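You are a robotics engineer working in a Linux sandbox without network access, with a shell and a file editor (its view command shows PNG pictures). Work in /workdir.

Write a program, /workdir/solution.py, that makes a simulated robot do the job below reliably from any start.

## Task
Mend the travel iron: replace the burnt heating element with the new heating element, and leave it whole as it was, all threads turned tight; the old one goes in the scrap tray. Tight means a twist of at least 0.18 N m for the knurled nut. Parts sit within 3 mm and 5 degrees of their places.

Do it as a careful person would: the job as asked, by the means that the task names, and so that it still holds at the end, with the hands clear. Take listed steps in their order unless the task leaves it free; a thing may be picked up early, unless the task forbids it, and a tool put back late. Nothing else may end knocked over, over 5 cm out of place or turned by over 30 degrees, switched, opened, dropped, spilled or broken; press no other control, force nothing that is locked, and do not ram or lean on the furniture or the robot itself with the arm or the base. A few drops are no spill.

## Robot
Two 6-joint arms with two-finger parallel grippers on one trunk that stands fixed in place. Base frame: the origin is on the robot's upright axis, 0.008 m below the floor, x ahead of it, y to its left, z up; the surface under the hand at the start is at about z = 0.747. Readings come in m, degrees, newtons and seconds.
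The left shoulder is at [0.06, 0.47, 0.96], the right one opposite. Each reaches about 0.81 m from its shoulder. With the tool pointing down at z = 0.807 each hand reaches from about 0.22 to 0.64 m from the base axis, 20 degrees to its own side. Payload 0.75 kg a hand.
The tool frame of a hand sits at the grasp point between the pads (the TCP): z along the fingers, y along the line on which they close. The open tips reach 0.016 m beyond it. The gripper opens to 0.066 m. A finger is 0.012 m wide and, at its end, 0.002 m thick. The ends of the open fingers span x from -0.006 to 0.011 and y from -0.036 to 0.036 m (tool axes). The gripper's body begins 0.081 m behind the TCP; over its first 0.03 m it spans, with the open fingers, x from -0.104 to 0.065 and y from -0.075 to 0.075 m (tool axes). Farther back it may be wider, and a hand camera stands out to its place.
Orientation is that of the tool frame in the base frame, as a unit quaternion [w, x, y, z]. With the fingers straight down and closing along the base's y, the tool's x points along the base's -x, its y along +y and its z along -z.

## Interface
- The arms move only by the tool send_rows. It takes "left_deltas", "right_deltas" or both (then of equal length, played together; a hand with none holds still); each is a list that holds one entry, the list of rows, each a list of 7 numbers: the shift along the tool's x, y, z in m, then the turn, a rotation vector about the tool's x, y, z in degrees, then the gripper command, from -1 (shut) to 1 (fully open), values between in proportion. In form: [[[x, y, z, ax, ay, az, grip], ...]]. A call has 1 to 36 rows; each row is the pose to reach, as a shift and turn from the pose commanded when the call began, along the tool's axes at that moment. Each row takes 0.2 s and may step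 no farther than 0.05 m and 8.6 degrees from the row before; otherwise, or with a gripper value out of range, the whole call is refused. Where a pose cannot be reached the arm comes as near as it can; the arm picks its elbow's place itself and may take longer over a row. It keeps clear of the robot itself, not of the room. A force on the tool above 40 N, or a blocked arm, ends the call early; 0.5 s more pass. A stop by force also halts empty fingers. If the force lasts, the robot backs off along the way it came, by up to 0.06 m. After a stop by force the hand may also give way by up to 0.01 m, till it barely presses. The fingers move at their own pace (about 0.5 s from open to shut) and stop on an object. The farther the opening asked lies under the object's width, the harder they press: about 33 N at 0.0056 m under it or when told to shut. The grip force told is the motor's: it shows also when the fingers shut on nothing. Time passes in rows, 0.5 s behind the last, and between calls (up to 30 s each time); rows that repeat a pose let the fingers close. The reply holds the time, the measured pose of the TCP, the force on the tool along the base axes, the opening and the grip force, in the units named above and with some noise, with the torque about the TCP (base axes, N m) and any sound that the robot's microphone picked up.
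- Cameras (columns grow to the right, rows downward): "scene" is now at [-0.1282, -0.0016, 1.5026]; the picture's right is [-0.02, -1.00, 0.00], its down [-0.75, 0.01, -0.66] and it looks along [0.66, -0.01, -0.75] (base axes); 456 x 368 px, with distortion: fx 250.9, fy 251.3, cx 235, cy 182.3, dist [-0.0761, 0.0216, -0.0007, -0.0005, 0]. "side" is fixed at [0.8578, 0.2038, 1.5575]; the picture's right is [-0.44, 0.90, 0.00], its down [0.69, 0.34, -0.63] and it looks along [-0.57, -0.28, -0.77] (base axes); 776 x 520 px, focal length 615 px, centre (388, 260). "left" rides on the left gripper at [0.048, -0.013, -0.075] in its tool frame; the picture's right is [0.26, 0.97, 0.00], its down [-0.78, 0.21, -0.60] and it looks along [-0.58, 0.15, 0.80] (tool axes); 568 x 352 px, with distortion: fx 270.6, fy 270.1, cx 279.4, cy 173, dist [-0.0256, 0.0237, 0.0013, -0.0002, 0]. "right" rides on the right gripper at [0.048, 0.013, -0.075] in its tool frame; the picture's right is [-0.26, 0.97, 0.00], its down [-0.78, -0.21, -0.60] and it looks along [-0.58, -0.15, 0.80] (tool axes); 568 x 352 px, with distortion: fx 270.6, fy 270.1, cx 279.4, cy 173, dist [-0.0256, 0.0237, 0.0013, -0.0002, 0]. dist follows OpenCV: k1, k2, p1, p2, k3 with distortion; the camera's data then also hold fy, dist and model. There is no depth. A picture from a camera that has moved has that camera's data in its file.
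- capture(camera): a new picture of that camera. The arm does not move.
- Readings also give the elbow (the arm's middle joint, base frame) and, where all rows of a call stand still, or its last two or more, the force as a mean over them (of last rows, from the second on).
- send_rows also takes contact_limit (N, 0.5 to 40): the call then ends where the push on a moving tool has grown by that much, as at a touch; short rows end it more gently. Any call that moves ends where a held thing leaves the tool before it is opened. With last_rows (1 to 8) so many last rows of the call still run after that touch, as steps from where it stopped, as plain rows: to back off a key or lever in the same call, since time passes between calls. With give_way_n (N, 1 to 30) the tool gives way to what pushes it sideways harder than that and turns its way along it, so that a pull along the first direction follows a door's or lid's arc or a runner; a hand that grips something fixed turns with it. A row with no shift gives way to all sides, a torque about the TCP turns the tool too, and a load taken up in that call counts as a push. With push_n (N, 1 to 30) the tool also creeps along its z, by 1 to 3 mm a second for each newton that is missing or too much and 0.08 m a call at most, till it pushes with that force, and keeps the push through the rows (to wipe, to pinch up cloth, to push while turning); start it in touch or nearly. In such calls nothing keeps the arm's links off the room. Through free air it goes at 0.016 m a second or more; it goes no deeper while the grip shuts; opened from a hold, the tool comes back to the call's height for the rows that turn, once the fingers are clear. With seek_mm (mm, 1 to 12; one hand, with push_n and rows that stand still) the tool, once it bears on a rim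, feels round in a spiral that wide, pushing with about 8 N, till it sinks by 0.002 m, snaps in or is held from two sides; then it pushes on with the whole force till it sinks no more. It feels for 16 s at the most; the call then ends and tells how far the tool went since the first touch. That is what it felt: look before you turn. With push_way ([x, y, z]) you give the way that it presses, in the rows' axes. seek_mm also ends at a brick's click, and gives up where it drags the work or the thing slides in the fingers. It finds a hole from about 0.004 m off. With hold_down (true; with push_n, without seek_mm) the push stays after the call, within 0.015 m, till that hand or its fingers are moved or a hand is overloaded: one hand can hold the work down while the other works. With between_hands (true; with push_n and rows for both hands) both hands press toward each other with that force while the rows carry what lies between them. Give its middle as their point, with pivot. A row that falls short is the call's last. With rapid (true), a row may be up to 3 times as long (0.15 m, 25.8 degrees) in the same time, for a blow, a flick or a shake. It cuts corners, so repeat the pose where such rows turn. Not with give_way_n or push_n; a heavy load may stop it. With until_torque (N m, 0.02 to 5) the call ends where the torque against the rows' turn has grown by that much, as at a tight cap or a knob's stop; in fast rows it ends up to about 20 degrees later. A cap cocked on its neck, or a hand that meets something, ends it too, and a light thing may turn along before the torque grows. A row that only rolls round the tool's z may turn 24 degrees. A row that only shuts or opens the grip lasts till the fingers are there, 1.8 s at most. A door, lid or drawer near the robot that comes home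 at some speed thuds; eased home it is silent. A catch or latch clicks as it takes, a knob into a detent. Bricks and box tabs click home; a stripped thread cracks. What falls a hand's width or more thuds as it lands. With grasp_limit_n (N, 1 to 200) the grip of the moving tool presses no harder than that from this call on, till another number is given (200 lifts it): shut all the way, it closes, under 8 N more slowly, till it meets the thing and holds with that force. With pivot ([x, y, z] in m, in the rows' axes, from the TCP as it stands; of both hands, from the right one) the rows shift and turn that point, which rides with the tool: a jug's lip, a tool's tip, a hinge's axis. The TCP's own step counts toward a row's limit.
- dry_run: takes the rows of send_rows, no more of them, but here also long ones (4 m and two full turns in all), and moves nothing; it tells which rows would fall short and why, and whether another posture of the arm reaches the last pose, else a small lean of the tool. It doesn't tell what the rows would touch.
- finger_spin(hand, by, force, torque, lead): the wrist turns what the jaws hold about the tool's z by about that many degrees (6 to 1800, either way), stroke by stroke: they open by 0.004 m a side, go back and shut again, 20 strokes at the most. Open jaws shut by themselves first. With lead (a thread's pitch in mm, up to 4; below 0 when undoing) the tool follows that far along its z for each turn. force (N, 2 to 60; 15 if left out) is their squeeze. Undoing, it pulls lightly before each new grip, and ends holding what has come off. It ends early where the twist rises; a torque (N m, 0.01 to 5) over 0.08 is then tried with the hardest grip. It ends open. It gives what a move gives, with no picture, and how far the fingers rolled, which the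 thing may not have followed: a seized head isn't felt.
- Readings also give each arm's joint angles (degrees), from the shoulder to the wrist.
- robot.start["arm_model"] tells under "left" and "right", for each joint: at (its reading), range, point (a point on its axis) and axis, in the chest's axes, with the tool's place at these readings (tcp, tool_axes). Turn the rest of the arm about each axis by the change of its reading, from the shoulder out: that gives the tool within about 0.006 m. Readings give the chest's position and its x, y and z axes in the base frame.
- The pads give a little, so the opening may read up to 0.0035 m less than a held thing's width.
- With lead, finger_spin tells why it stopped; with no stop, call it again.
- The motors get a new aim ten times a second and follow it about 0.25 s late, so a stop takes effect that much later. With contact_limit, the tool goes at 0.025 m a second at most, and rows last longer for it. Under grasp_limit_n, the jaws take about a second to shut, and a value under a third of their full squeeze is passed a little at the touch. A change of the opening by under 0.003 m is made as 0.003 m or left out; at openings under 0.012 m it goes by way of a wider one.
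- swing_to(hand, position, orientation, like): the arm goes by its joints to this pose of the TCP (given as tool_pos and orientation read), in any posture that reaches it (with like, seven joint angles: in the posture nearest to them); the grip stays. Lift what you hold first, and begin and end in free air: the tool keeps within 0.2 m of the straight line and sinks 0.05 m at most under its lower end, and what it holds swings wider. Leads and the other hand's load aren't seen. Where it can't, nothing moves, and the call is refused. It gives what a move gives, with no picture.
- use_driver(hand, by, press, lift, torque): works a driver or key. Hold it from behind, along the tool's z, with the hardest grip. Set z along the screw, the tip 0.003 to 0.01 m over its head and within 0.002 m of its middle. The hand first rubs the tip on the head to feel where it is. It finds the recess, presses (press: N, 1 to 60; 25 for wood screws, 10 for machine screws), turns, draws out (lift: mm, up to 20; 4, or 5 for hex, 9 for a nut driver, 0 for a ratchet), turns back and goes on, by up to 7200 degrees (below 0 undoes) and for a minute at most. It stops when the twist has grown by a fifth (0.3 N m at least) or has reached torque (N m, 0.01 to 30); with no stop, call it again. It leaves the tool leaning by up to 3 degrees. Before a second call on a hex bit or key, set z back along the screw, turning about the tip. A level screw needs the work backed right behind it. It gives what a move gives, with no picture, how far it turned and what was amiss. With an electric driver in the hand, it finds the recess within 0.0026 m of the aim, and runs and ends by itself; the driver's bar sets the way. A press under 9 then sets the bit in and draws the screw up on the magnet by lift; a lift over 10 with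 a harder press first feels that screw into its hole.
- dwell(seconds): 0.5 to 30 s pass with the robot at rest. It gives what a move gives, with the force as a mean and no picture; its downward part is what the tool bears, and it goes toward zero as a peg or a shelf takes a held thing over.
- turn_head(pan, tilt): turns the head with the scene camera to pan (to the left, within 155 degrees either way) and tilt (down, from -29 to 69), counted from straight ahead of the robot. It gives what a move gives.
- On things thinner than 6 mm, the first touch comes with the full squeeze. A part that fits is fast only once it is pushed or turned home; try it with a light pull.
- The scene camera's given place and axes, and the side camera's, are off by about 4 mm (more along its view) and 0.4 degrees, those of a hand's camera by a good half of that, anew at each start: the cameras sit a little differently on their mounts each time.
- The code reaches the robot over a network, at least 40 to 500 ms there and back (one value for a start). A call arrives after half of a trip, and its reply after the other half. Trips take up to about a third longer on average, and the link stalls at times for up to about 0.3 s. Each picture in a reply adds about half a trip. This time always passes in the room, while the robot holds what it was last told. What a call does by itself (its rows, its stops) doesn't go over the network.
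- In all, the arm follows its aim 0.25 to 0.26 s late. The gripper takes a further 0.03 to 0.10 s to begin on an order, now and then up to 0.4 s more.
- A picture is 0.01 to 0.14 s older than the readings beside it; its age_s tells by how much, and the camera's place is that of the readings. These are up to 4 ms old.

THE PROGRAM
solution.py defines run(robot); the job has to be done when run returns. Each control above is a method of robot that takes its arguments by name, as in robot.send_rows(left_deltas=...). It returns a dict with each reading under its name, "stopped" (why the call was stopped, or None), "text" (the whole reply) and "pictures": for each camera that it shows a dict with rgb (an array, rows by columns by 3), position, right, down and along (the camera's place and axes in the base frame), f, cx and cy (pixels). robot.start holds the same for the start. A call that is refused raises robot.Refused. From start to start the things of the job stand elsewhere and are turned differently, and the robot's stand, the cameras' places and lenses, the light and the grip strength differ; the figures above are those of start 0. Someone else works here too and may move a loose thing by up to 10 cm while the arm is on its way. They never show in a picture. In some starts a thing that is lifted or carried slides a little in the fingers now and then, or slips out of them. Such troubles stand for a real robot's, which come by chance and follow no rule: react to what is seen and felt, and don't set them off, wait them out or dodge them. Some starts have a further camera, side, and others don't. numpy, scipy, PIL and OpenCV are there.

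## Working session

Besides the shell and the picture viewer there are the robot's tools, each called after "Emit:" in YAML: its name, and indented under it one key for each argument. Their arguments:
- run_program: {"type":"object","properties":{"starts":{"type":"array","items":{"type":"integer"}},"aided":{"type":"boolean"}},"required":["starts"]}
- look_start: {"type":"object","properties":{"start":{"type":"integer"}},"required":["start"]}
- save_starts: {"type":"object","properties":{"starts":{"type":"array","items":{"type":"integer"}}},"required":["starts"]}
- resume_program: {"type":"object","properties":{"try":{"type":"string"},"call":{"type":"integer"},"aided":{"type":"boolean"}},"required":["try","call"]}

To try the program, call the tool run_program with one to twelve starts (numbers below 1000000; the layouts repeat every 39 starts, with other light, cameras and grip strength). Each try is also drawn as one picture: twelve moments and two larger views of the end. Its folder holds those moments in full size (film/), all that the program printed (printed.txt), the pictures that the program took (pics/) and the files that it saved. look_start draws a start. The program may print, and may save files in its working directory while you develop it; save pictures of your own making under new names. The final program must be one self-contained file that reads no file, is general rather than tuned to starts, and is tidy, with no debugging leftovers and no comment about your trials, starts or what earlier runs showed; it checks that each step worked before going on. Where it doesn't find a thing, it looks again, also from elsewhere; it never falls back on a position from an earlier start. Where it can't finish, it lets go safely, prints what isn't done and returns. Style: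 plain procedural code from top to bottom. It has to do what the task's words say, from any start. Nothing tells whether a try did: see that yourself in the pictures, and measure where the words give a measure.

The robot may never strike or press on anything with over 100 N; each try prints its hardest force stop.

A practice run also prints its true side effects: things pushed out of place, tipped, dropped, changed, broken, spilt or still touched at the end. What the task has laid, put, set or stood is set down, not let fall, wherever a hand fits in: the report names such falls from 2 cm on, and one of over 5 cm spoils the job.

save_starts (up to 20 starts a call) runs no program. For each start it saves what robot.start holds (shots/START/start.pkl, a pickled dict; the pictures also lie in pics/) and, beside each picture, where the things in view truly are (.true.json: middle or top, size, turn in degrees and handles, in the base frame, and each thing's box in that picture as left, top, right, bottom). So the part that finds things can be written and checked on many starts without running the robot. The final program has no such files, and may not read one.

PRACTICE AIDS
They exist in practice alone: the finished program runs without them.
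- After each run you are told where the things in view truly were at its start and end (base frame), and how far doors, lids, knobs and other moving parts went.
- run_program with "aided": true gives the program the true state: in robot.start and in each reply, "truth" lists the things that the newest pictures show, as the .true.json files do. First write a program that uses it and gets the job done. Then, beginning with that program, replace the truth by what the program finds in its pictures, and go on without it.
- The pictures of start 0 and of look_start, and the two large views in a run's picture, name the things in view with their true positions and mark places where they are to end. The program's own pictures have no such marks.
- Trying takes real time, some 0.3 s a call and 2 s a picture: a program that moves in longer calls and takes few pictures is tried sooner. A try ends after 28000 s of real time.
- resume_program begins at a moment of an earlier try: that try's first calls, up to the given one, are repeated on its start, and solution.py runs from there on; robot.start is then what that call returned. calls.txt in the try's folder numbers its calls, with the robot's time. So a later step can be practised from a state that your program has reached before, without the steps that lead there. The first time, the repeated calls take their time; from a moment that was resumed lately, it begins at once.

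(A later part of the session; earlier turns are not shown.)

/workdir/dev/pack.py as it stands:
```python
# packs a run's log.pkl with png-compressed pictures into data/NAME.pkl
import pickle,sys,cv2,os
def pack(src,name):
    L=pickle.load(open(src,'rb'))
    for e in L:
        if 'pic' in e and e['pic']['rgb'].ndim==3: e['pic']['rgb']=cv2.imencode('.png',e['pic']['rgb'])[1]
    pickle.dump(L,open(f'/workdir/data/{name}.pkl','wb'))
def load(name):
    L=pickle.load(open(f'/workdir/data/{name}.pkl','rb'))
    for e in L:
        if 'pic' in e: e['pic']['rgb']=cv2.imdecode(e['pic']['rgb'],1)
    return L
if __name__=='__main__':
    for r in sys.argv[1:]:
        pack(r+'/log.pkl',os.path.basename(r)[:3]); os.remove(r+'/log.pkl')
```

```bash
cd /workdir && cat src/a_geometry.py src/b_mesh.py src/d_vision.py
```

```text
"""Mend the travel iron: swap its burnt heating element for the new one.

The iron is a stack on the three pins of its sole plate: element, hood, knurled
nut, handle. The arms' readings are too rough for these fits, so every part is
located by laying the contours of a model over the hand cameras' pictures.

Poses are 4 x 4 matrices in metres; angles are in degrees.
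"""
from types import SimpleNamespace as Record

import cv2
import numpy as np
from scipy.spatial.transform import Rotation

UP = np.array([0.0, 0.0, 1.0])
HANDS = ("left", "right")
OTHER = {"left": "right", "right": "left"}


class Trouble(Exception):
    """A step could not be done."""


# ---------------------------------------------------------------- poses

def shift(x, y, z):
    pose = np.eye(4)
    pose[:3, 3] = x, y, z
    return pose


def turn(axis, angle):
    """A turn about the x, y or z axis."""
    i, j = {"x": (1, 2), "y": (2, 0), "z": (0, 1)}[axis]
    c, s = np.cos(np.radians(angle)), np.sin(np.radians(angle))
    pose = np.eye(4)
    pose[i, i], pose[i, j], pose[j, i], pose[j, j] = c, -s, s, c
    return pose


def to_pose(step):
    """The pose given by a shift and a rotation vector."""
    pose = shift(*step[:3])
    pose[:3, :3] = cv2.Rodrigues(np.radians(np.asarray(step[3:6], float)))[0]
    return pose


def to_step(pose):
    return np.r_[pose[:3, 3], Rotation.from_matrix(pose[:3, :3]).as_rotvec(degrees=True)]


def inverse(pose):
    return np.linalg.inv(pose)


def scaled(size):
    return np.diag([size, size, size, 1.0])


def apply(pose, points):
    return np.asarray(points) @ pose[:3, :3].T + pose[:3, 3]


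def length(vectors):
    return np.linalg.norm(vectors, axis=-1)


def wrap(angle):
    return (angle + 180) % 360 - 180


def bearing(vector):
    return np.degrees(np.arctan2(vector[1], vector[0]))


def yaw_of(pose):
    return bearing(pose[:2, 0])


def tilt_of(pose):
    return np.degrees(np.arccos(np.clip(pose[2, 2], -1, 1)))


def raised(pose, height):
    return shift(0, 0, height) @ pose


def gap(pose, goal):
    """Shift and turn from pose to goal, along the base axes."""
    return np.r_[goal[:3, 3] - pose[:3, 3], to_step(goal @ inverse(pose))[3:]]


def nudged(pose, step):
    """The pose after a shift, and a turn about its own origin, along the base axes."""
    return shift(*pose[:3, 3]) @ to_pose(step) @ shift(*-pose[:3, 3]) @ pose


# ---------------------------------------------------------------- models

def mesh(*solids):
    """Join solids, each (material, rings in mm[, rings that show as creases])."""
    points, faces, face_stuff, edges, sides, creased = [], [], [], [], [], []
    for stuff, rings, *creases in solids:
        rings = np.array(rings, float) / 1000
        m, n = rings.shape[:2]
        index = sum(map(len, points)) + np.arange(m * n).reshape(m, n)
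        onward, ahead = np.roll(index, -1, 1), np.roll(rings, -1, 1)
        points += [rings.reshape(-1, 3), rings[[0, -1]].mean(1)]
        hubs = np.repeat(index.max() + np.array([[1], [2]]), n, 1)
        for corners in ((index[:-1], onward[:-1], onward[1:]), (index[:-1], onward[1:], index[1:]),
                        (onward[0], index[0], hubs[0]), (index[-1], onward[-1], hubs[1])):
            faces.append(np.stack(corners, -1).reshape(-1, 3))
            face_stuff += [list(COLOURS).index(stuff)] * len(faces[-1])
        caps = np.cross(rings, ahead).sum(1, keepdims=True).repeat(n, 1)
        walls = np.cross(ahead[1:] - rings[:-1], rings[1:] - ahead[:-1])
        normals = np.concatenate([-caps[:1], walls, caps[-1:]])
        edges += [np.stack([index, onward], -1), np.stack([index[:-1], index[1:]], -1)]
        sides += [np.stack([normals[:-1], normals[1:]], 2), np.stack([walls, np.roll(walls, 1, 1)], 2)]
        creased += [np.repeat(np.isin(np.arange(m), creases), n), np.zeros((m - 1) * n, bool)]
    return Record(points=np.vstack(points), faces=np.vstack(faces), stuff=np.array(face_stuff),
                  edges=np.vstack([e.reshape(-1, 2) for e in edges]), creased=np.concatenate(creased),
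                  sides=np.vstack([s.reshape(-1, 2, 3) for s in sides]))


def lathe(x, y, profile, corners=20):
    """Rings about an upright axis, from (radius, z) pairs."""
    a = np.arange(corners) * 2 * np.pi / corners
    return np.array([np.c_[x + r * np.cos(a), y + r * np.sin(a), np.full(corners, z)] for r, z in profile])


def rounded_box(x0, x1, y0, y1, radius, z, corners=4):
    a = np.linspace(0, np.pi / 2, corners)
    hubs = [(x1 - radius, y1 - radius), (x0 + radius, y1 - radius),
            (x0 + radius, y0 + radius), (x1 - radius, y0 + radius)]
    return np.vstack([np.c_[x + radius * np.cos(a + i * np.pi / 2), y + radius * np.sin(a + i * np.pi / 2),
                            np.full(corners, z)] for i, (x, y) in enumerate(hubs)])


def flank(heel, nose, half, z, belly, power, waist, tip, corner):
    """The right half of a flat-iron outline, from the heel to the nose."""
    rear, front = np.linspace(heel + corner, belly, 4)[:-1], np.linspace(belly, nose, 14)
    rear_half = half * (1 - waist * ((belly - rear) / (belly - heel)) ** 2)
    front_half = half - (half - tip) * ((front - belly) / (nose - belly)) ** power
    x = np.r_[heel, rear, front]
    return np.c_[x, -np.r_[rear_half[0] - corner, rear_half, front_half], np.full(len(x), z)]


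def outline(*shape):
    side = flank(*shape)
    return np.vstack([side, side[::-1] * [1, -1, 1]])


def tube(path, radius):
    along = np.gradient(path, axis=0)
    across = np.cross(UP, along / length(along)[:, None])
    a = np.arange(10)[:, None] * np.pi / 5
    return [p + radius * (np.cos(a) * side + np.sin(a) * UP) for p, side in zip(path, across)]


# ---------------------------------------------------------------- pictures

def make_view(picture):
    """A picture with its camera's pose (as read) and lens."""
    pose = shift(*picture["position"])
    axes = np.array([picture["right"], picture["down"], picture["along"]], float).T
    pose[:3, :3] = Rotation.from_matrix(axes).as_matrix()
    rgb = np.asarray(picture["rgb"], np.float32)
    lens = np.array([[picture["f"], 0, picture["cx"]], [0, picture.get("fy", picture["f"]), picture["cy"]], [0, 0, 1]])
    return Record(pose=pose, rgb=cv2.GaussianBlur(rgb, (0, 0), 0.6), lens=lens,
                  dist=np.array(picture.get("dist", np.zeros(5)), float))


def to_pixels(view, points):
    """Project points that are given in the camera's frame."""
    x, y = (points[..., i] / np.maximum(points[..., 2], 0.005) for i in (0, 1))
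    k1, k2, p1, p2, k3 = view.dist
    rr = np.minimum(x * x + y * y, 3)
    gain = 1 + rr * (k1 + rr * (k2 + rr * k3))
    bent = np.stack([x * gain + 2 * p1 * x * y + p2 * (rr + 2 * x * x),
                     y * gain + p1 * (rr + 2 * y * y) + 2 * p2 * x * y], -1)
    return bent * view.lens.diagonal()[:2] + view.lens[:2, 2] - 0.5


def on_level(view, camera, pixels, height):
    """Where the rays through these pixels meet a level plane."""
    flat = cv2.undistortPoints(np.array(pixels, float).reshape(-1, 1, 2) + 0.5, view.lens, view.dist)[:, 0]
    rays = np.c_[flat, np.ones(len(flat))] @ camera[:3, :3].T
    return camera[:3, 3] + rays * ((height - camera[2, 3]) / np.minimum(rays[:, 2:], -1e-3))


def in_picture(view, pixels, margin=3):
    return ((pixels > margin) & (pixels < np.array(view.rgb.shape[1::-1]) - 1 - margin)).all(-1)


def tint(rgb):
    """Log brightness, redness and blueness: their differences don't depend on the light's colour."""
    r, g, b = np.moveaxis(np.log(rgb + 8), -1, 0)
    return np.stack([(r + g + b) / 3, r - g, b - g], -1)


def cast_rays(rays, corners, stuff):
    """Depth and material of the nearest triangle along each ray (x/z, y/z)."""
    flat = corners[..., :2] / corners[..., 2:]
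    a, b = flat[:, 1] - flat[:, 0], flat[:, 2] - flat[:, 0]
    area = a[:, 0] * b[:, 1] - a[:, 1] * b[:, 0]
    front = np.flatnonzero(area < -1e-12)
    low, high = flat[front].min(1).astype(np.float32).T, flat[front].max(1).astype(np.float32).T
    x, y = rays.astype(np.float32).T[..., None]
    ray, face = np.nonzero((x >= low[0]) & (x <= high[0]) & (y >= low[1]) & (y <= high[1]))
    face = front[face]
    d = rays[ray] - flat[face, 0]
    u = (d[:, 0] * b[face, 1] - d[:, 1] * b[face, 0]) / area[face]
    v = (a[face, 0] * d[:, 1] - a[face, 1] * d[:, 0]) / area[face]
    shares = np.c_[1 - u - v, u, v]
    nearness = (shares / corners[face, :, 2]).sum(1)
    order = np.argsort(nearness)
    order = order[shares[order].min(1) >= 0]
    depth, seen = np.full(len(rays), 9.0), np.zeros(len(rays), int)
    depth[ray[order]], seen[ray[order]] = 1 / nearness[order], stuff[face[order]]
    return depth, seen


def contours(view, bodies):
    """Sample the visible contours of bodies, given as (model, pose in the camera's frame)."""
    clouds = [apply(pose, model.points) for model, pose in bodies]
    starts = np.cumsum([0] + [len(c) for c in clouds])
    points, ends = np.vstack(clouds), []
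    for (model, pose), start in zip(bodies, starts):
        sight = inverse(pose)[:3, 3] - model.points[model.edges].mean(1)
        facing = np.einsum("esk,ek->es", model.sides, sight) > 0
        ends.append(model.edges[(facing.sum(1) == 1) | (model.creased & facing.any(1))] + start)
    ends = np.vstack(ends)
    ends = ends[(points[ends, 2] > 0.01).all(1)]
    span = length(np.diff(to_pixels(view, points[ends]), axis=1)[:, 0]).clip(1e-6, 600) / 5
    counts = np.ceil(span).astype(int)
    edge = np.repeat(np.arange(len(ends)), counts)
    share = ((np.arange(len(edge)) - (np.cumsum(counts) - counts)[edge] + 0.5) / counts[edge])[:, None]
    a, b = points[ends[edge, 0]], points[ends[edge, 1]]
    spot = a + share * (b - a)
    keep = np.flatnonzero(in_picture(view, to_pixels(view, spot)) & (span[edge] > 0.05))
    spot, onward = spot[keep], (spot + 0.01 * (b - a))[keep]
    pixel = to_pixels(view, spot)
    normal = (to_pixels(view, onward) - pixel)[:, ::-1] * [1, -1]
    normal /= length(normal)[:, None] + 1e-12
    corners = np.vstack([cloud[model.faces] for cloud, (model, _) in zip(clouds, bodies)])
    stuff = np.concatenate([model.stuff for model, _ in bodies])
    ahead = (corners[..., 2] > 0.003).all(1)
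    rays = spot[:, :2] / spot[:, 2:]
    depth, seen = cast_rays(np.vstack([rays - 0.001 * normal, rays + 0.001 * normal]), corners[ahead], stuff[ahead])
    shown = depth.reshape(2, -1).max(0) > spot[:, 2] - 0.0006
    keep = keep[shown]
    return Record(ends=ends[edge[keep]], share=share[keep], weight=(span / counts)[edge[keep]], pixel=pixel[shown],
                  normal=normal[shown], stuff=seen.reshape(2, -1).T[shown],
                  body=np.searchsorted(starts, ends[edge[keep], 0], "right") - 1)


def find_edges(view, samples, reach):
    """Offsets of the picture's edges across each sample, and how well each fits the two materials."""
    steps = np.arange(-reach - 3, reach + 4)
    tangent = samples.normal[:, ::-1] * [1, -1]
    line = samples.pixel[:, None] + steps[:, None] * samples.normal[:, None]
    profile = np.mean([cv2.remap(view.rgb, (line + side * tangent[:, None]).astype(np.float32), None,
                                 cv2.INTER_LINEAR, borderMode=cv2.BORDER_REPLICATE) for side in (-1.2, 0, 1.2)], 0)
    change = profile[:, 2:] - profile[:, :-2]
    slope = length(change - 0.6 * change.mean(-1, keepdims=True))
    before, here, after = slope[:, 1:-3], slope[:, 2:-2], slope[:, 3:-1]
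    peak = (here > before) & (here >= after)
    offset = steps[3:-3] + np.where(peak, 0.5 * (before - after) / np.minimum(before - 2 * here + after, -1e-6), 0)
    tints = tint(profile)
    mean, spread = (np.array(column) for column in zip(*COLOURS.values()))
    expected = mean[samples.stuff[:, 1]] - mean[samples.stuff[:, 0]]
    variance = (spread[samples.stuff] ** 2).sum(1)
    step = tints[:, 5:-1] - tints[:, 1:-5]
    distinct = np.sqrt((expected ** 2 / variance).sum(1))[:, None]
    agreement = np.einsum("sjk,sk->sj", step, expected / variance) / (distinct + 1e-6)
    likeness = 1 / (1 + np.exp(np.clip(-4 * np.minimum(distinct, 1.5) * (agreement - 0.15 * distinct), -30, 30)))
    contrast = here / (0.035 * profile[:, 3:-3].mean(-1) + 2.5)
    return offset, peak * likeness * contrast ** 2 / (1 + contrast ** 2)


def sample_pixels(view, bodies, samples):
    points = np.vstack([apply(pose, model.points) for model, pose in bodies])
    a, b = points[samples.ends[:, 0]], points[samples.ends[:, 1]]
    return to_pixels(view, a + samples.share * (b - a))


def align(views, arrange, x, blurs):
    """Fit unknowns x, counted in their own standard deviations, to the edges in the views.

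    arrange(x) gives the bodies for each view. blurs are the expected errors in
    pixels, round by round. Gives x, its information matrix and, for each view,
    the samples with how well each one lies on an edge.
    """
    unit = np.eye(len(x))
    for blur in blurs:
        scenes, varied = arrange(x), [arrange(x + 0.01 * d) for d in unit]
        found = []
        for i, view in enumerate(views):
            s = contours(view, scenes[i])
            s.offset, s.fit = find_edges(view, s, int(3 * blur + 2))
            s.slope = np.stack([((sample_pixels(view, v[i], s) - s.pixel) * s.normal).sum(1) * 100 for v in varied], 1)
            found.append(s)
        step = np.zeros(len(x))
        for width in np.linspace(blur, 0.7 * blur, 6):
            information, pull = unit.copy(), -x
            for s in found:
                near = s.fit * np.exp(-0.5 * ((s.offset - (s.slope @ step)[:, None]) / width) ** 2)
                s.support = near.sum(1) / (near.sum(1) + 0.15)
                trust = s.weight * s.support / (1 + width ** 2)
                information += s.slope.T @ (s.slope * trust[:, None])
                pull = pull + s.slope.T @ (trust * (near * s.offset).sum(1) / (near.sum(1) + 1e-9))
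            step = np.linalg.solve(information, pull)
        x = x + step
    return x, information, found
```

```bash
cd /workdir && cat dev/shape.py dev/lib.py dev/base0.py; cat data/P.json data/F.json
```

```text
# parametric shapes for model fitting
import json,os
COLOURS = {
    "table": ((0, 0, 0), (0.5, 0.06, 0.08)),
    "teal": ((0.2, -0.3, 0.05), (0.5, 0.08, 0.08)),
    "steel": ((0.45, 0.15, 0.12), (0.5, 0.07, 0.1)),
    "brass": ((0, 0.45, -0.9), (0.6, 0.15, 0.3)),
    "cream": ((0.55, 0.17, 0.0), (0.4, 0.05, 0.1)),
    "copper": ((0.1, 0.65, -0.35), (0.6, 0.2, 0.2)),
    "soot": ((-0.9, 0.3, 0.1), (0.3, 0.15, 0.15)),
    "black": ((-1.3, 0.1, 0.1), (0.3, 0.2, 0.2)),
    "hole": ((-0.6, 0.1, 0.1), (0.4, 0.4, 0.4)),
}
P0=dict(belly=-22,power=2.2,waist=0.11,tip=1.5,corner=4,s_ch=0.8,s_cz=0.8,s_in=0.8,
 rear=-45,front=54,pin_r=3.7,pin_z=54,pin_t=2.2,pin_c=2.5,stud_r=3,stud_t=2,stud_c=1.5,
 h1z=27,h1h=-68,h1n=100,h1w=39.5,h2z=32,h2h=-66,h2n=92,h2w=34,h3z=36,h3h=-63,h3n=78,h3w=22,
 p0=-60,p1=69,pw=16,pr=12,pz0=36,pz1=42,pc=1,r0=-67,r1=-62,rw=19,rz=30,hole_r=4.3,mid_r=3.7,
 n_c=0.8,n_h=3.3,
 b_z=94.4,b_e=11,b_c=7.5,b_x=60.5,po_r=9.5,po_r2=9,po_z=57,
 e0=-58,ew=29.5,e_belly=-20,e_power=2.2,e_waist=0.11,e_tip=1.5,e_corner=2,e_t=5,t_n=74,t_w=25,t_z=7,t_r=3.3,t_belly=-20,t_power=2.2,t_waist=0.1,t_tip=1.5,
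 k0=-57,k1=-46,ky0=15,ky1=26,kz=13,e_hole=4.3,e_mid=3.7,dot=2.5)
def build(P):
    p=Record(**P); sh=(p.belly,p.power,p.waist,p.tip,p.corner); M={}
    pins=[("steel",lathe(x,0,[(p.pin_r,11),(p.pin_r,p.pin_z-p.pin_c),(p.pin_t,p.pin_z)],12),2) for x in(p.rear,p.front)]
    pins.append(("steel",lathe(0,0,[(p.stud_r,11),(p.stud_r,57-p.stud_c),(p.stud_t,57)],12),2))
    M['sole']=mesh(("steel",[outline(-73+p.s_in,107-p.s_in,45-p.s_in,0,*sh),outline(-73,107,45,12-p.s_cz,*sh),outline(-73+p.s_ch,107-p.s_ch,45-p.s_ch,12,*sh)],1),*pins)
    def dome(h,n,w,z): return outline(h,n,w,z,h+(p.belly+73)/180*(n-h),*sh[1:])
    M['hood']=mesh(("teal",[dome(-71.5,105.5,43.5,12.1),dome(p.h1h,p.h1n,p.h1w,p.h1z),dome(p.h2h,p.h2n,p.h2w,p.h2z),dome(p.h3h,p.h3n,p.h3w,p.h3z)]),
      ("steel",[rounded_box(p.p0,p.p1,-p.pw,p.pw,p.pr,p.pz0,6),rounded_box(p.p0,p.p1,-p.pw,p.pw,p.pr,p.pz1-p.pc,6),rounded_box(p.p0+p.pc,p.p1-p.pc,-p.pw+p.pc,p.pw-p.pc,p.pr-p.pc,p.pz1,6)]),
      ("black",[rounded_box(p.r0,p.r1,-p.rw,p.rw,1,z,2) for z in(p.rz,45.7)]),
      *[("hole",lathe(x,0,[(r,p.pz1),(r,p.pz1+.05)],14)) for x,r in((p.rear,p.hole_r),(0,p.mid_r),(p.front,p.hole_r))])
    M['nut']=mesh(("brass",lathe(0,0,[(13-p.n_c,42),(13,42+p.n_c),(13,55-p.n_c),(13-p.n_c,55)],28)),("hole",lathe(0,0,[(p.n_h,55),(p.n_h,55.05)],14)))
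    mid=(p.rear+p.front)/2
    prof=[(p.b_c,-64)]+[(12.5-(12.5-p.b_e)*t*t,t*p.b_x) for t in np.linspace(-1,1,7)]+[(p.b_c,64)]
    M['handle']=mesh(("cream",lathe(0,p.b_z,prof)[...,[2,0,1]]+[mid,0,0]),*[("cream",lathe(x,0,[(p.po_r2,42.4),(p.po_r,p.po_z),(p.po_r,88)])) for x in(p.rear,p.front)])
    es=(p.e_belly,p.e_power,p.e_waist,p.e_tip,p.e_corner)
    path=outline(p.k1-1,p.t_n,p.t_w,12+p.t_z,p.t_belly,p.t_power,p.t_waist,p.t_tip,0)[1:-1]
    for name,st,bl in(('new','copper','cream'),('burnt','soot','soot')):
        M[name]=mesh((st,[outline(p.e0,p.e0+139.7,p.ew,z,*es) for z in(12.1,12+p.e_t)]),(st,tube(path,p.t_r)),
          *[(bl,[rounded_box(p.k0,p.k1,a,b,0.5,z,2) for z in(12+p.e_t,12+p.kz)],1) for a,b in((p.ky0,p.ky1),(-p.ky1,-p.ky0))],
          *[("brass",lathe((p.k0+p.k1)/2,s*(p.ky0+p.ky1)/2,[(p.dot,12+p.kz),(p.dot,25.5)],10)) for s in(1,-1)],
          *[("hole",lathe(x,0,[(r,12+p.e_t),(r,12.05+p.e_t)],14)) for x,r in((p.rear,p.e_hole),(0,p.e_mid),(p.front,p.e_hole))])
    return M
F0=dict(f0=-6,f1=6,g0=-22,g1=22,gy=0,gy2=0,fy=0,fz=16)
def fingers(P):
    p=Record(**P); out=[]
    for s in(1,-1):
        rings=np.array([[(p.g1,p.gy,-35),(p.g1,p.gy+14,-35),(p.g0,p.gy2+14,-35),(p.g0,p.gy2,-35)],[(p.f1,p.fy,p.fz),(p.f1,p.fy+2,p.fz),(p.f0,p.fy+2,p.fz),(p.f0,p.fy,p.fz)]])
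        out.append(mesh(("black",(rings*[1,s,1])[:,::s])))
    return out
def blinds():
    F=json.load(open('/workdir/data/F.json')); p=Record(**F); out=[]
    for s in(1,-1):
        rings=np.array([[(p.g1,p.gy,-35),(p.g1,p.gy+14,-35),(p.g0,p.gy2+14,-35),(p.g0,p.gy2,-35)],[(p.f1,p.fy,p.fz),(p.f1,p.fy+2,p.fz),(p.f0,p.fy+2,p.fz),(p.f0,p.fy,p.fz)]])
        rings[0]+=(rings[0]-rings[1])*.6
        hub=lathe(-44,0,[(20,9),(20,45)],12)[...,[1,2,0]]
        out.append(mesh(("black",(rings*[1,s,1])[:,::s]),("black",(hub*[1,s,1])[:,::s])))
    return out
import sys,glob,json,os,pickle
sys.path.insert(0,'/workdir/dev')
for f in('src/a_geometry.py','src/b_mesh.py','src/d_vision.py','dev/shape.py'): exec(open('/workdir/'+f).read())
from pack import load
np.set_printoptions(precision=3,suppress=True,linewidth=200)
def tool(r,h):
    T=shift(*r[h+'_tool_pos']); q=r[h+'_orientation']; T[:3,:3]=Rotation.from_quat([*q[1:],q[0]]).as_matrix(); return T
def draw(view,s,k=1.0,crop=None,text=''):
    H,W=view.rgb.shape[:2]; x,y,w=crop or (W/2,H/2,W); ow,oh=int(568*k),int(352*k); z=ow/w
    im=cv2.warpAffine(np.clip(view.rgb[:,:,::-1],0,255).astype(np.uint8),np.array([[z,0,ow/2-z*x],[0,z,oh/2-z*y]]),(ow,oh),flags=cv2.INTER_CUBIC)
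    if s is not None:
        sup=getattr(s,'support',np.ones(len(s.pixel)))
        for p,u in zip(s.pixel,sup):
            cv2.circle(im,tuple(np.round((z*(p-[x,y])+[ow/2,oh/2])*16).astype(int).tolist()),14,(0,255,255) if u>0.5 else(255,0,255),-1,cv2.LINE_AA,4)
    cv2.putText(im,text,(4,14),0,0.45,(255,255,255),1)
    return im
def grid(ims,n,f='/tmp/z.png'):
    ims=list(ims)
    while len(ims)%n: ims.append(ims[0]*0)
    cv2.imwrite(f,np.vstack([np.hstack(ims[i:i+n]) for i in range(0,len(ims),n)]))
NAMES={'travel iron sole plate':('sole',17,28.5,.18),'travel iron hood':('hood',17,29,.177),'knurled nut':('nut',0,48.5,.026),'travel iron handle':('handle',4.6,74.6,.128),'new heating element':('new',11.85,18.75,.1397),'burnt heating element':('burnt',11.85,18.75,.1397)}
def true_poses(truth):
    T={t['name']:t for t in truth}; so=T['travel iron sole plate']; k=(so['size'][0]+so['size'][1])/0.27; out={}
    for n,t in T.items():
        if n in NAMES:
            a,x,z,_=NAMES[n]; out[a]=shift(*t['centre'])@turn('z',t['yaw'])@shift(-x*k/1000,0,-z*k/1000)
    return out,k
def bundle(items,P,sig,builder,blurs,free=None):
    """items: Records with view, x, arr(M,x). Shared shape P."""
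    keys=[k for k in P if free is None or k in free]; Pinit=dict(P); P=dict(P); sg=np.array([sig(k) for k in keys])
    for blur in blurs:
        M=builder(P); MV=[builder({**P,k:P[k]+0.01*s}) for k,s in zip(keys,sg)]
        for it in items:
            n=len(it.x); s=it.s=contours(it.view,it.arr(M,it.x))
            if hasattr(it,'skip'): s.weight=s.weight*(s.body<it.skip)
            s.offset,s.fit=find_edges(it.view,s,int(3*blur+2))
            J=lambda b:((sample_pixels(it.view,b,s)-s.pixel)*s.normal).sum(1)*100
            s.A=np.stack([J(it.arr(M,it.x+0.01*d)) for d in np.eye(n)],1); s.B=np.stack([J(it.arr(m,it.x)) for m in MV],1); it.dx=np.zeros(n)
        dp=np.zeros(len(keys))
        for width in np.linspace(blur,.7*blur,6):
            H=np.eye(len(keys)); g=-np.array([P[k]-Pinit[k] for k in keys])/sg
            for it in items:
                s=it.s; near=s.fit*np.exp(-.5*((s.offset-(s.A@it.dx+s.B@dp)[:,None])/width)**2); s.support=near.sum(1)/(near.sum(1)+.15)
                w=s.weight*s.support/(1+width**2); y=(near*s.offset).sum(1)/(near.sum(1)+1e-9)
                it.Hi=np.linalg.inv(np.eye(len(it.x))+s.A.T@(s.A*w[:,None])); it.C=s.A.T@(s.B*w[:,None]); it.g=s.A.T@(w*y)-it.x
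                H+=s.B.T@(s.B*w[:,None])-it.C.T@it.Hi@it.C; g=g+s.B.T@(w*y)-it.C.T@it.Hi@it.g
            dp=np.linalg.solve(H,g)
            for it in items: it.dx=it.Hi@(it.g-it.C@dp)
        for it in items: it.x=it.x+it.dx
        for k,d in zip(keys,dp*sg): P[k]=float(P[k]+d)
    sd=np.sqrt(np.diag(np.linalg.inv(H)))*sg
    print('support',np.mean([np.average(it.s.support,weights=it.s.weight+1e-9) for it in items]))
    print(' '.join('%s=%.2f(%.2f)'%(k,P[k],d) for k,d in zip(keys,sd)))
    return P
import numpy as np, pickle
from scipy.spatial.transform import Rotation as Rot
np.set_printoptions(precision=4,suppress=True,linewidth=200)
def q2R(q): return Rot.from_quat([q[1],q[2],q[3],q[0]]).as_matrix()
def R2q(R):
    q=Rot.from_matrix(R).as_quat(); return [float(q[3]),float(q[0]),float(q[1]),float(q[2])]
def Rz(a): return Rot.from_euler('z',a,degrees=True).as_matrix()
def Ry(a): return Rot.from_euler('y',a,degrees=True).as_matrix()
def Rx(a): return Rot.from_euler('x',a,degrees=True).as_matrix()
def rv(R): return Rot.from_matrix(R).as_rotvec(degrees=True)
DOWN=np.diag([-1.,1,-1])
S={'grip':{'left':1,'right':1},'cmd':{},'log':[]}
def init(robot):
    S['robot']=robot; S['r']=robot.start
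    for h in('left','right'):
        S['cmd'][h]=pose(h)
        S['grip'][h]=-1 if robot.start[h+'_finger_force']>3 else min(1,robot.start[h+'_opening']/0.033-1)
def pose(h): return np.array(S['r'][h+'_tool_pos']),q2R(S['r'][h+'_orientation'])
def truth(): return {t['name']:t for t in S['r']['truth']}
def show(h,tag=''):
    r=S['r']; p,R=pose(h); cp,cR=S['cmd'][h]
    extra={k:v for k,v in r.items() if k not in S['robot'].start and 'allow' not in k and 'mean' not in k}
    print(tag,h,'t',r['t'],'p',p,'err mm',((p-cp)*1000).round(1),'deg',rv(R@cR.T).round(1),'F',r[h+'_force'],'M',r[h+'_moment'],'op',r[h+'_opening'],r[h+'_finger_force'],'q',r[h+'_joint angles'],r['stopped'] or '',extra or '')
def call(name,**kw):
    r=getattr(S['robot'],name)(**kw); S['r']=r; return r
def swing(h,p,R,**kw):
    call('swing_to',hand=h,position=list(map(float,p)),orientation=R2q(R),**kw); S['cmd'][h]=(np.array(p,float),R)
def move(h,p,R=None,grip=None,step=0.02,hold=1,**kw):
    cp,cR=S['cmd'][h]
    if R is None: R=cR
    if grip is not None: S['grip'][h]=grip
    d=cR.T@(np.array(p)-cp); a=rv(cR.T@R)
    n=int(max(1,np.ceil(np.linalg.norm(d)/step),np.ceil(np.linalg.norm(a)/7)))
    rows=[[*(d*k/n),*(a*k/n),S['grip'][h]] for k in list(range(1,n+1))+[n]*hold]
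    r=call('send_rows',**{h+'_deltas':[[list(map(float,x)) for x in rows]]},**kw)
    S['cmd'][h]=(np.array(p,float),R)
    if r['stopped']: S['cmd'][h]=pose(h)
    return r
def settle(h,p,R,n=3):
    for i in range(n):
        mp,mR=pose(h); cp,cR=S['cmd'][h]
        move(h,cp+(p-mp),R@mR.T@cR)
def snap(c,tag=''):
    r=S['robot'].capture(camera=c)
    S['log'].append(dict(tag=tag,cam=c,pic=r['pictures'][c],truth=r.get('truth'),r={k:v for k,v in S['r'].items() if k not in('pictures',)}))
    return r
def save(name='log.pkl'): pickle.dump(S['log'],open(name,'wb'))
def tr(*names):
    T=truth()
    for n in T:
        if any(k in n for k in names): print('   ',n,T[n].get('centre'),T[n].get('size'),T[n].get('yaw'),T[n].get('tilt'),T[n].get('foot_top_z'))
def view(h,pt,az,tilt,d,tag=''):
    sg=1 if h=='right' else -1
    R=Rz(az)@Ry(tilt)@DOWN
    look=R@np.array([-0.45,-0.11,0.886])*[1,1,1] if sg>0 else R@np.array([-0.45,0.11,0.886]); cam=R@np.array([0.048,0.013*sg,-0.075])
    p=np.array(pt)-look*d-cam
    move(h,p+[0,0,0.005],R,hold=2); snap(h,tag)
def roll(h,deg,dz=0,step=20,**kw):
    n=int(np.ceil(abs(deg)/step))
    rows=[[0,0,dz*k/n,0,0,deg*k/n,S['grip'][h]] for k in range(1,n+1)]
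    r=call('send_rows',**{h+'_deltas':[[list(map(float,x)) for x in rows]]},**kw)
    cp,cR=S['cmd'][h]; S['cmd'][h]=(cp+cR[:,2]*dz,cR@Rz(deg))
    if r['stopped']: S['cmd'][h]=pose(h)
    return r
L1=np.hypot(0.3,0.05955); A1=np.degrees(np.arctan2(0.05955,0.3)); L2=0.3; L3=0.1997
MIR=np.diag([1.,-1,1])
def fk(h,q):
    R=Rz(q[0]); p=np.array([0.06,-0.47,0.96])+R@Ry(q[1]+A1)[:,2]*L1
    R=R@Ry(q[1]+q[2]); p=p+R[:,2]*L2
    R=R@Rz(q[3])@Ry(q[4])@Rz(q[5]); p=p+R[:,2]*L3
    return (p,R) if h=='right' else (MIR@p,MIR@R@MIR)
def ik(h,p,R,near):
    if h=='left': p,R=MIR@p,MIR@R@MIR
    w=p-R[:,2]*L3-[0.06,-0.47,0.96]; d=np.linalg.norm(w)
    q0=np.degrees(np.arctan2(w[1],w[0])); b=np.degrees(np.arctan2(np.hypot(*w[:2]),w[2]))
    u=np.degrees(np.arccos(np.clip((L1**2+d*d-L2**2)/(2*L1*d),-1,1))); v=np.degrees(np.arccos(np.clip((L2**2+d*d-L1**2)/(2*L2*d),-1,1)))
    W=(Rz(q0)@Ry(b+v)).T@R; best=None
    for s in(1,-1):
        e=np.degrees([np.arctan2(s*W[1,2],s*W[0,2]),s*np.arccos(np.clip(W[2,2],-1,1)),np.arctan2(s*W[2,1],-s*W[2,0])])
        q=np.array([q0,b-u-A1,u+v+A1,*e])
        if best is None or np.abs(q-near).sum()<np.abs(best-near).sum(): best=q
    return best
def joints(h,r=None):
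    r=r or S['r']; return np.delete(r[h+'_joint angles'],2)
def jmove(h,qs,**kw):
    cp,cR=S['cmd'][h]; rows=[]
    for q in qs:
        p,R=fk(h,q); rows.append([*(cR.T@(p-cp)),*rv(cR.T@R),S['grip'][h]])
    r=call('send_rows',**{h+'_deltas':[[list(map(float,x)) for x in rows]]},**kw)
    S['cmd'][h]=(p,R); S['log'].append(dict(tag='j',h=h,qc=np.array(qs[-1]),r={k:v for k,v in r.items() if k not in('pictures','truth','text')}))
    return r
{"belly": -32.039300502356745, "power": 2.734015871431434, "waist": 0.12904290322189454, "tip": 3.2397776001686256, "corner": 6.307424426943115, "s_ch": 2.825046888717343, "s_cz": 1.5397964136330882, "s_in": 0.16164531221061063, "rear": -43.42442700014653, "front": 52.484985425329796, "pin_r": 4.095519782049595, "pin_z": 55.86275506381148, "pin_t": 2.257019086483951, "pin_c": 1.7873092472338417, "stud_r": 3.052028267844486, "stud_t": 2.0445863316988864, "stud_c": 1.4744186272037694, "h1z": 28.058944552241645, "h1h": -70.55455201675443, "h1n": 102.51758803081152, "h1w": 41.58610091837076, "h2z": 29.983928603853325, "h2h": -69.72940658665674, "h2n": 96.12726090368372, "h2w": 40.569975293752904, "h3z": 32.81434180961866, "h3h": -63.45972021886642, "h3n": 77.19842493481251, "h3w": 22.203185709218214, "p0": -60.646436679030394, "p1": 69.7755614218797, "pw": 15.983494905206301, "pr": 14.234576279211723, "pz0": 40.094410963907634, "pz1": 41.65265571500469, "pc": 0.8918287002025695, "r0": -67.16079248004635, "r1": -62.55502718175108, "rw": 19.7392834565274, "rz": 29.999832265467, "hole_r": 4.7177964095775105, "mid_r": 4.138683633258713, "n_c": 1.0078890305230412, "n_h": 4.1978300665497335, "b_z": 94.1338646852799, "b_e": 11.133144143637425, "b_c": 7.768500156674529, "b_x": 60.34898953288902, "po_r": 10.30976627829186, "po_r2": 11.657015678277642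, "po_z": 65.58949982666545, "e0": -57.814735075157955, "ew": 29.524542304144337, "e_belly": -28.45091695194129, "e_power": 2.574020097694238, "e_waist": 0.08884129260676457, "e_tip": 3.454780374264968, "e_corner": 2.6448990167816433, "e_t": 3.6166317632303326, "t_n": 72.2099297602175, "t_w": 24.152226589770656, "t_z": 7.386299764562546, "t_r": 4.0932067019357765, "t_belly": -21.352302671856698, "t_power": 2.396269922346476, "t_waist": 0.0633097409035451, "t_tip": 5.011051857240176, "k0": -57.289250696780776, "k1": -46.55435839560942, "ky0": 12.727775215719115, "ky1": 25.5125575813929, "kz": 12.370488436131353, "e_hole": 4.560688383597745, "e_mid": 3.8354805902101474, "dot": 2.1157354259052616}{"f0": -2.3346373605793036, "f1": 7.634834719064313, "g0": -20.358633480883984, "g1": 20.550058463934565, "gy": 4.9926241160431095, "gy2": 5.176273381492275, "fy": 0.5675491761349578, "fz": 19.034992728330714}
```

View /workdir/start0/pics/000_scene.png

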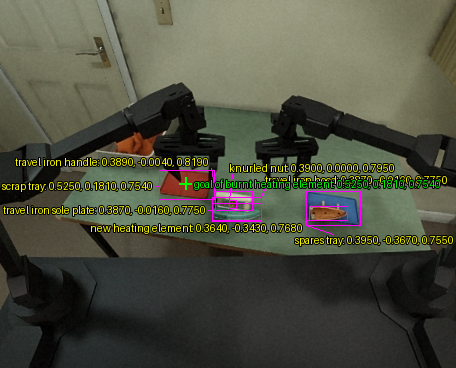

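View /workdir/start0/pics/000_side.png

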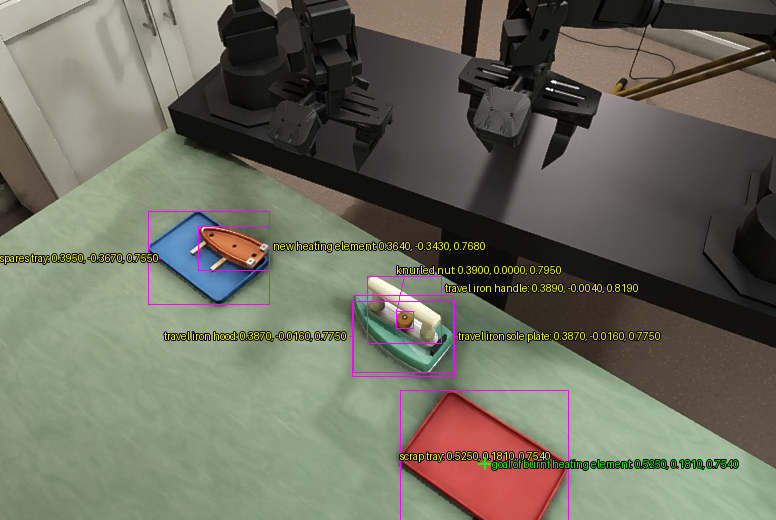

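```bash
cd /workdir && ls shots/0 shots/0/pics; cat shots/0/pics/*scene.true.json; cat dev/mont.py dev/pack.py dev/fit1.py; python3 dev/mont.py 0.85 4 $(for i in 0 1 2 3 4 5 6 7 8 9 10 11 12 13 14 15; do ls shots/$i/pics/*scene.png; done)
```

```text
shots/0:
pics
start.pkl

shots/0/pics:
000_left.json
000_left.png
000_left.true.json
000_right.json
000_right.png
000_right.true.json
000_scene.json
000_scene.png
000_scene.true.json
000_side.json
000_side.png
000_side.true.json
{"time_s": 0.0, "things": [{"name": "travel iron sole plate", "centre": [0.387, -0.016, 0.775], "size": [0.172, 0.086, 0.055], "yaw": -101.0, "tilt": 0, "foot_top_z": [0.747, 0.802], "box": [212, 203, 261, 221]}, {"name": "new heating element", "centre": [0.364, -0.343, 0.768], "size": [0.134, 0.056, 0.013], "yaw": -93.0, "tilt": 2, "foot_top_z": [0.76, 0.775], "box": [309, 206, 347, 220]}, {"name": "travel iron hood", "centre": [0.387, -0.016, 0.775], "size": [0.169, 0.083, 0.033], "yaw": -101.0, "tilt": 0, "foot_top_z": [0.759, 0.792], "box": [212, 197, 261, 220]}, {"name": "knurled nut", "centre": [0.39, 0.0, 0.795], "size": [0.025, 0.025, 0.012], "yaw": -8.0, "tilt": 0, "foot_top_z": [0.789, 0.801], "box": [229, 200, 236, 208]}, {"name": "travel iron handle", "centre": [0.389, -0.004, 0.819], "size": [0.122, 0.024, 0.062], "yaw": -101.0, "tilt": 0, "foot_top_z": [0.788, 0.85], "box": [215, 191, 252, 210]}, {"name": "scrap", "top": [0.525, 0.181, 0.754], "size": [0.183, 0.121], "yaw": -100.0}, {"name": "spares tray", "centre": [0.395, -0.367, 0.755], "size": [0.186, 0.116, 0.014], "yaw": -103.0, "tilt": 0, "foot_top_z": [0.747, 0.762], "box": [306, 191, 360, 225]}, {"name": "scrap tray", "centre": [0.525, 0.181, 0.754], "size": [0.191, 0.13, 0.013], "yaw": -100.0, "tilt": 0, "foot_top_z": [0.747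, 0.761], "box": [159, 170, 214, 199]}]}import cv2,glob,sys,numpy as np,os
# usage: mont.py scale ncols files...
k=float(sys.argv[1]); n=int(sys.argv[2]); f=sys.argv[3:]
ims=[]
for x in f:
    im=cv2.imread(x); im=cv2.resize(im,(int(568*k),int(568*k*im.shape[0]/im.shape[1])),interpolation=cv2.INTER_CUBIC)
    o=np.zeros((int(352*k),int(568*k),3),np.uint8); a=max(0,(im.shape[0]-o.shape[0])//2); im=im[a:a+o.shape[0]]; o[:im.shape[0]]=im
    cv2.putText(o,os.path.basename(x)[:-4],(4,16),0,0.5,(0,255,255),1); ims.append(o)
while len(ims)%n: ims.append(ims[0]*0)
cv2.imwrite('/tmp/z.png',np.vstack([np.hstack(ims[i:i+n]) for i in range(0,len(ims),n)]))
# packs a run's log.pkl with png-compressed pictures into data/NAME.pkl
import pickle,sys,cv2,os
def pack(src,name):
    L=pickle.load(open(src,'rb'))
    for e in L:
        if 'pic' in e and e['pic']['rgb'].ndim==3: e['pic']['rgb']=cv2.imencode('.png',e['pic']['rgb'])[1]
    pickle.dump(L,open(f'/workdir/data/{name}.pkl','wb'))
def load(name):
    L=pickle.load(open(f'/workdir/data/{name}.pkl','rb'))
    for e in L:
        if 'pic' in e: e['pic']['rgb']=cv2.imdecode(e['pic']['rgb'],1)
    return L
if __name__=='__main__':
    for r in sys.argv[1:]:
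        pack(r+'/log.pkl',os.path.basename(r)[:3]); os.remove(r+'/log.pkl')
exec(open('/workdir/dev/lib.py').read())
MT=pickle.load(open('data/mounts.pkl','rb')); B=blinds()
P=dict(P0)
if os.path.exists('data/P.json'): P.update(json.load(open('data/P.json')))
else: P.update(rear=-43,front=52,p1=66)
M=build(P)
E=[e for n in('006','008','011','013') for e in load(n) if 'pic' in e and e['cam']!='side']
items=[]
def add(e,start):
    h=e['cam']; v=make_view(e['pic']); TP,k=true_poses(e['truth']); o=e['r'][h+'_opening']/2; mount=MT[start,h]
    main={'new':'new','hood held':'hood','burnt held':'burnt','nut held':'nut'}.get(e['tag'],'sole')
    names=[n for n,T in TP.items() if length(T[:3,3]-TP[main][:3,3])<.01]
    if main=='sole' and 'hood' in names and 'burnt' in names: names.remove('burnt')
    cam=tool(e['r'],h)@mount
    if start==17 and h=='left': cam=cam@to_pose([-.006,0.001,0,1,2.5,-3])
    C=inverse(cam)@TP[main]; fb=[(m,inverse(mount)@shift(0,s*o,0)) for m,s in zip(B,(1,-1))]
    def arr(M,x):
        T=C@shift(0,0,.03)@to_pose(x[:6]*[.005,.005,.005,3,3,3])@shift(0,0,-.03)@scaled(k); D=to_pose([x[6]*.0004,x[7]*.0004,0,0,0,x[8]*.4])
        return [(M[n],T@D if n in('hood','burnt') else T@shift(0,0,x[9]*.0005) if n=='nut' else T) for n in names]+fb
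    x,I,f=align([v],lambda x:[arr(M,x)],np.zeros(10),[8,5,3,2])
    items.append(Record(view=v,x=x,arr=arr,skip=len(names),tag=e['tag']))
for i,e in enumerate(E):
    if e['tag'].startswith('joint') and i%12: continue
    add(e,17)
sig=lambda k:0.3 if 'power' in k else .04 if 'waist' in k else 6 if 'belly' in k else 3 if k[0]=='h' and k[1] in '123' else 1.5
P=bundle(items,P,sig,build,[3,3,2,2,1.5,1.5,1,1,.8])
json.dump(P,open('data/P.json','w'))
print([(i,round(np.average(it.s.support,weights=it.s.weight+1e-9),2).item()) for i,it in enumerate(items)])
def zoom(it):
    p=it.s.pixel[it.s.weight>0]; a,b=p.min(0),p.max(0); return draw(it.view,it.s,1,(*(a+b)/2,max(b[0]-a[0],(b[1]-a[1])*1.6)*1.08),it.tag)
grid([zoom(items[i]) for i in map(int,sys.argv[1:])],3)
```

```bash
cd /workdir && python3 - <<'E'
import cv2,numpy as np
ims=[]
for i in range(39):
    im=cv2.imread(f'shots/{i}/pics/000_scene.png'); 
    im=im[70:290,30:430].copy(); cv2.putText(im,str(i),(4,16),0,.6,(0,255,255),2); ims.append(im)
ims.append(ims[0]*0)
cv2.imwrite('/tmp/z.png',np.vstack([np.hstack(ims[i:i+5]) for i in range(0,40,5)]))
E
```

```text
(no output)
```

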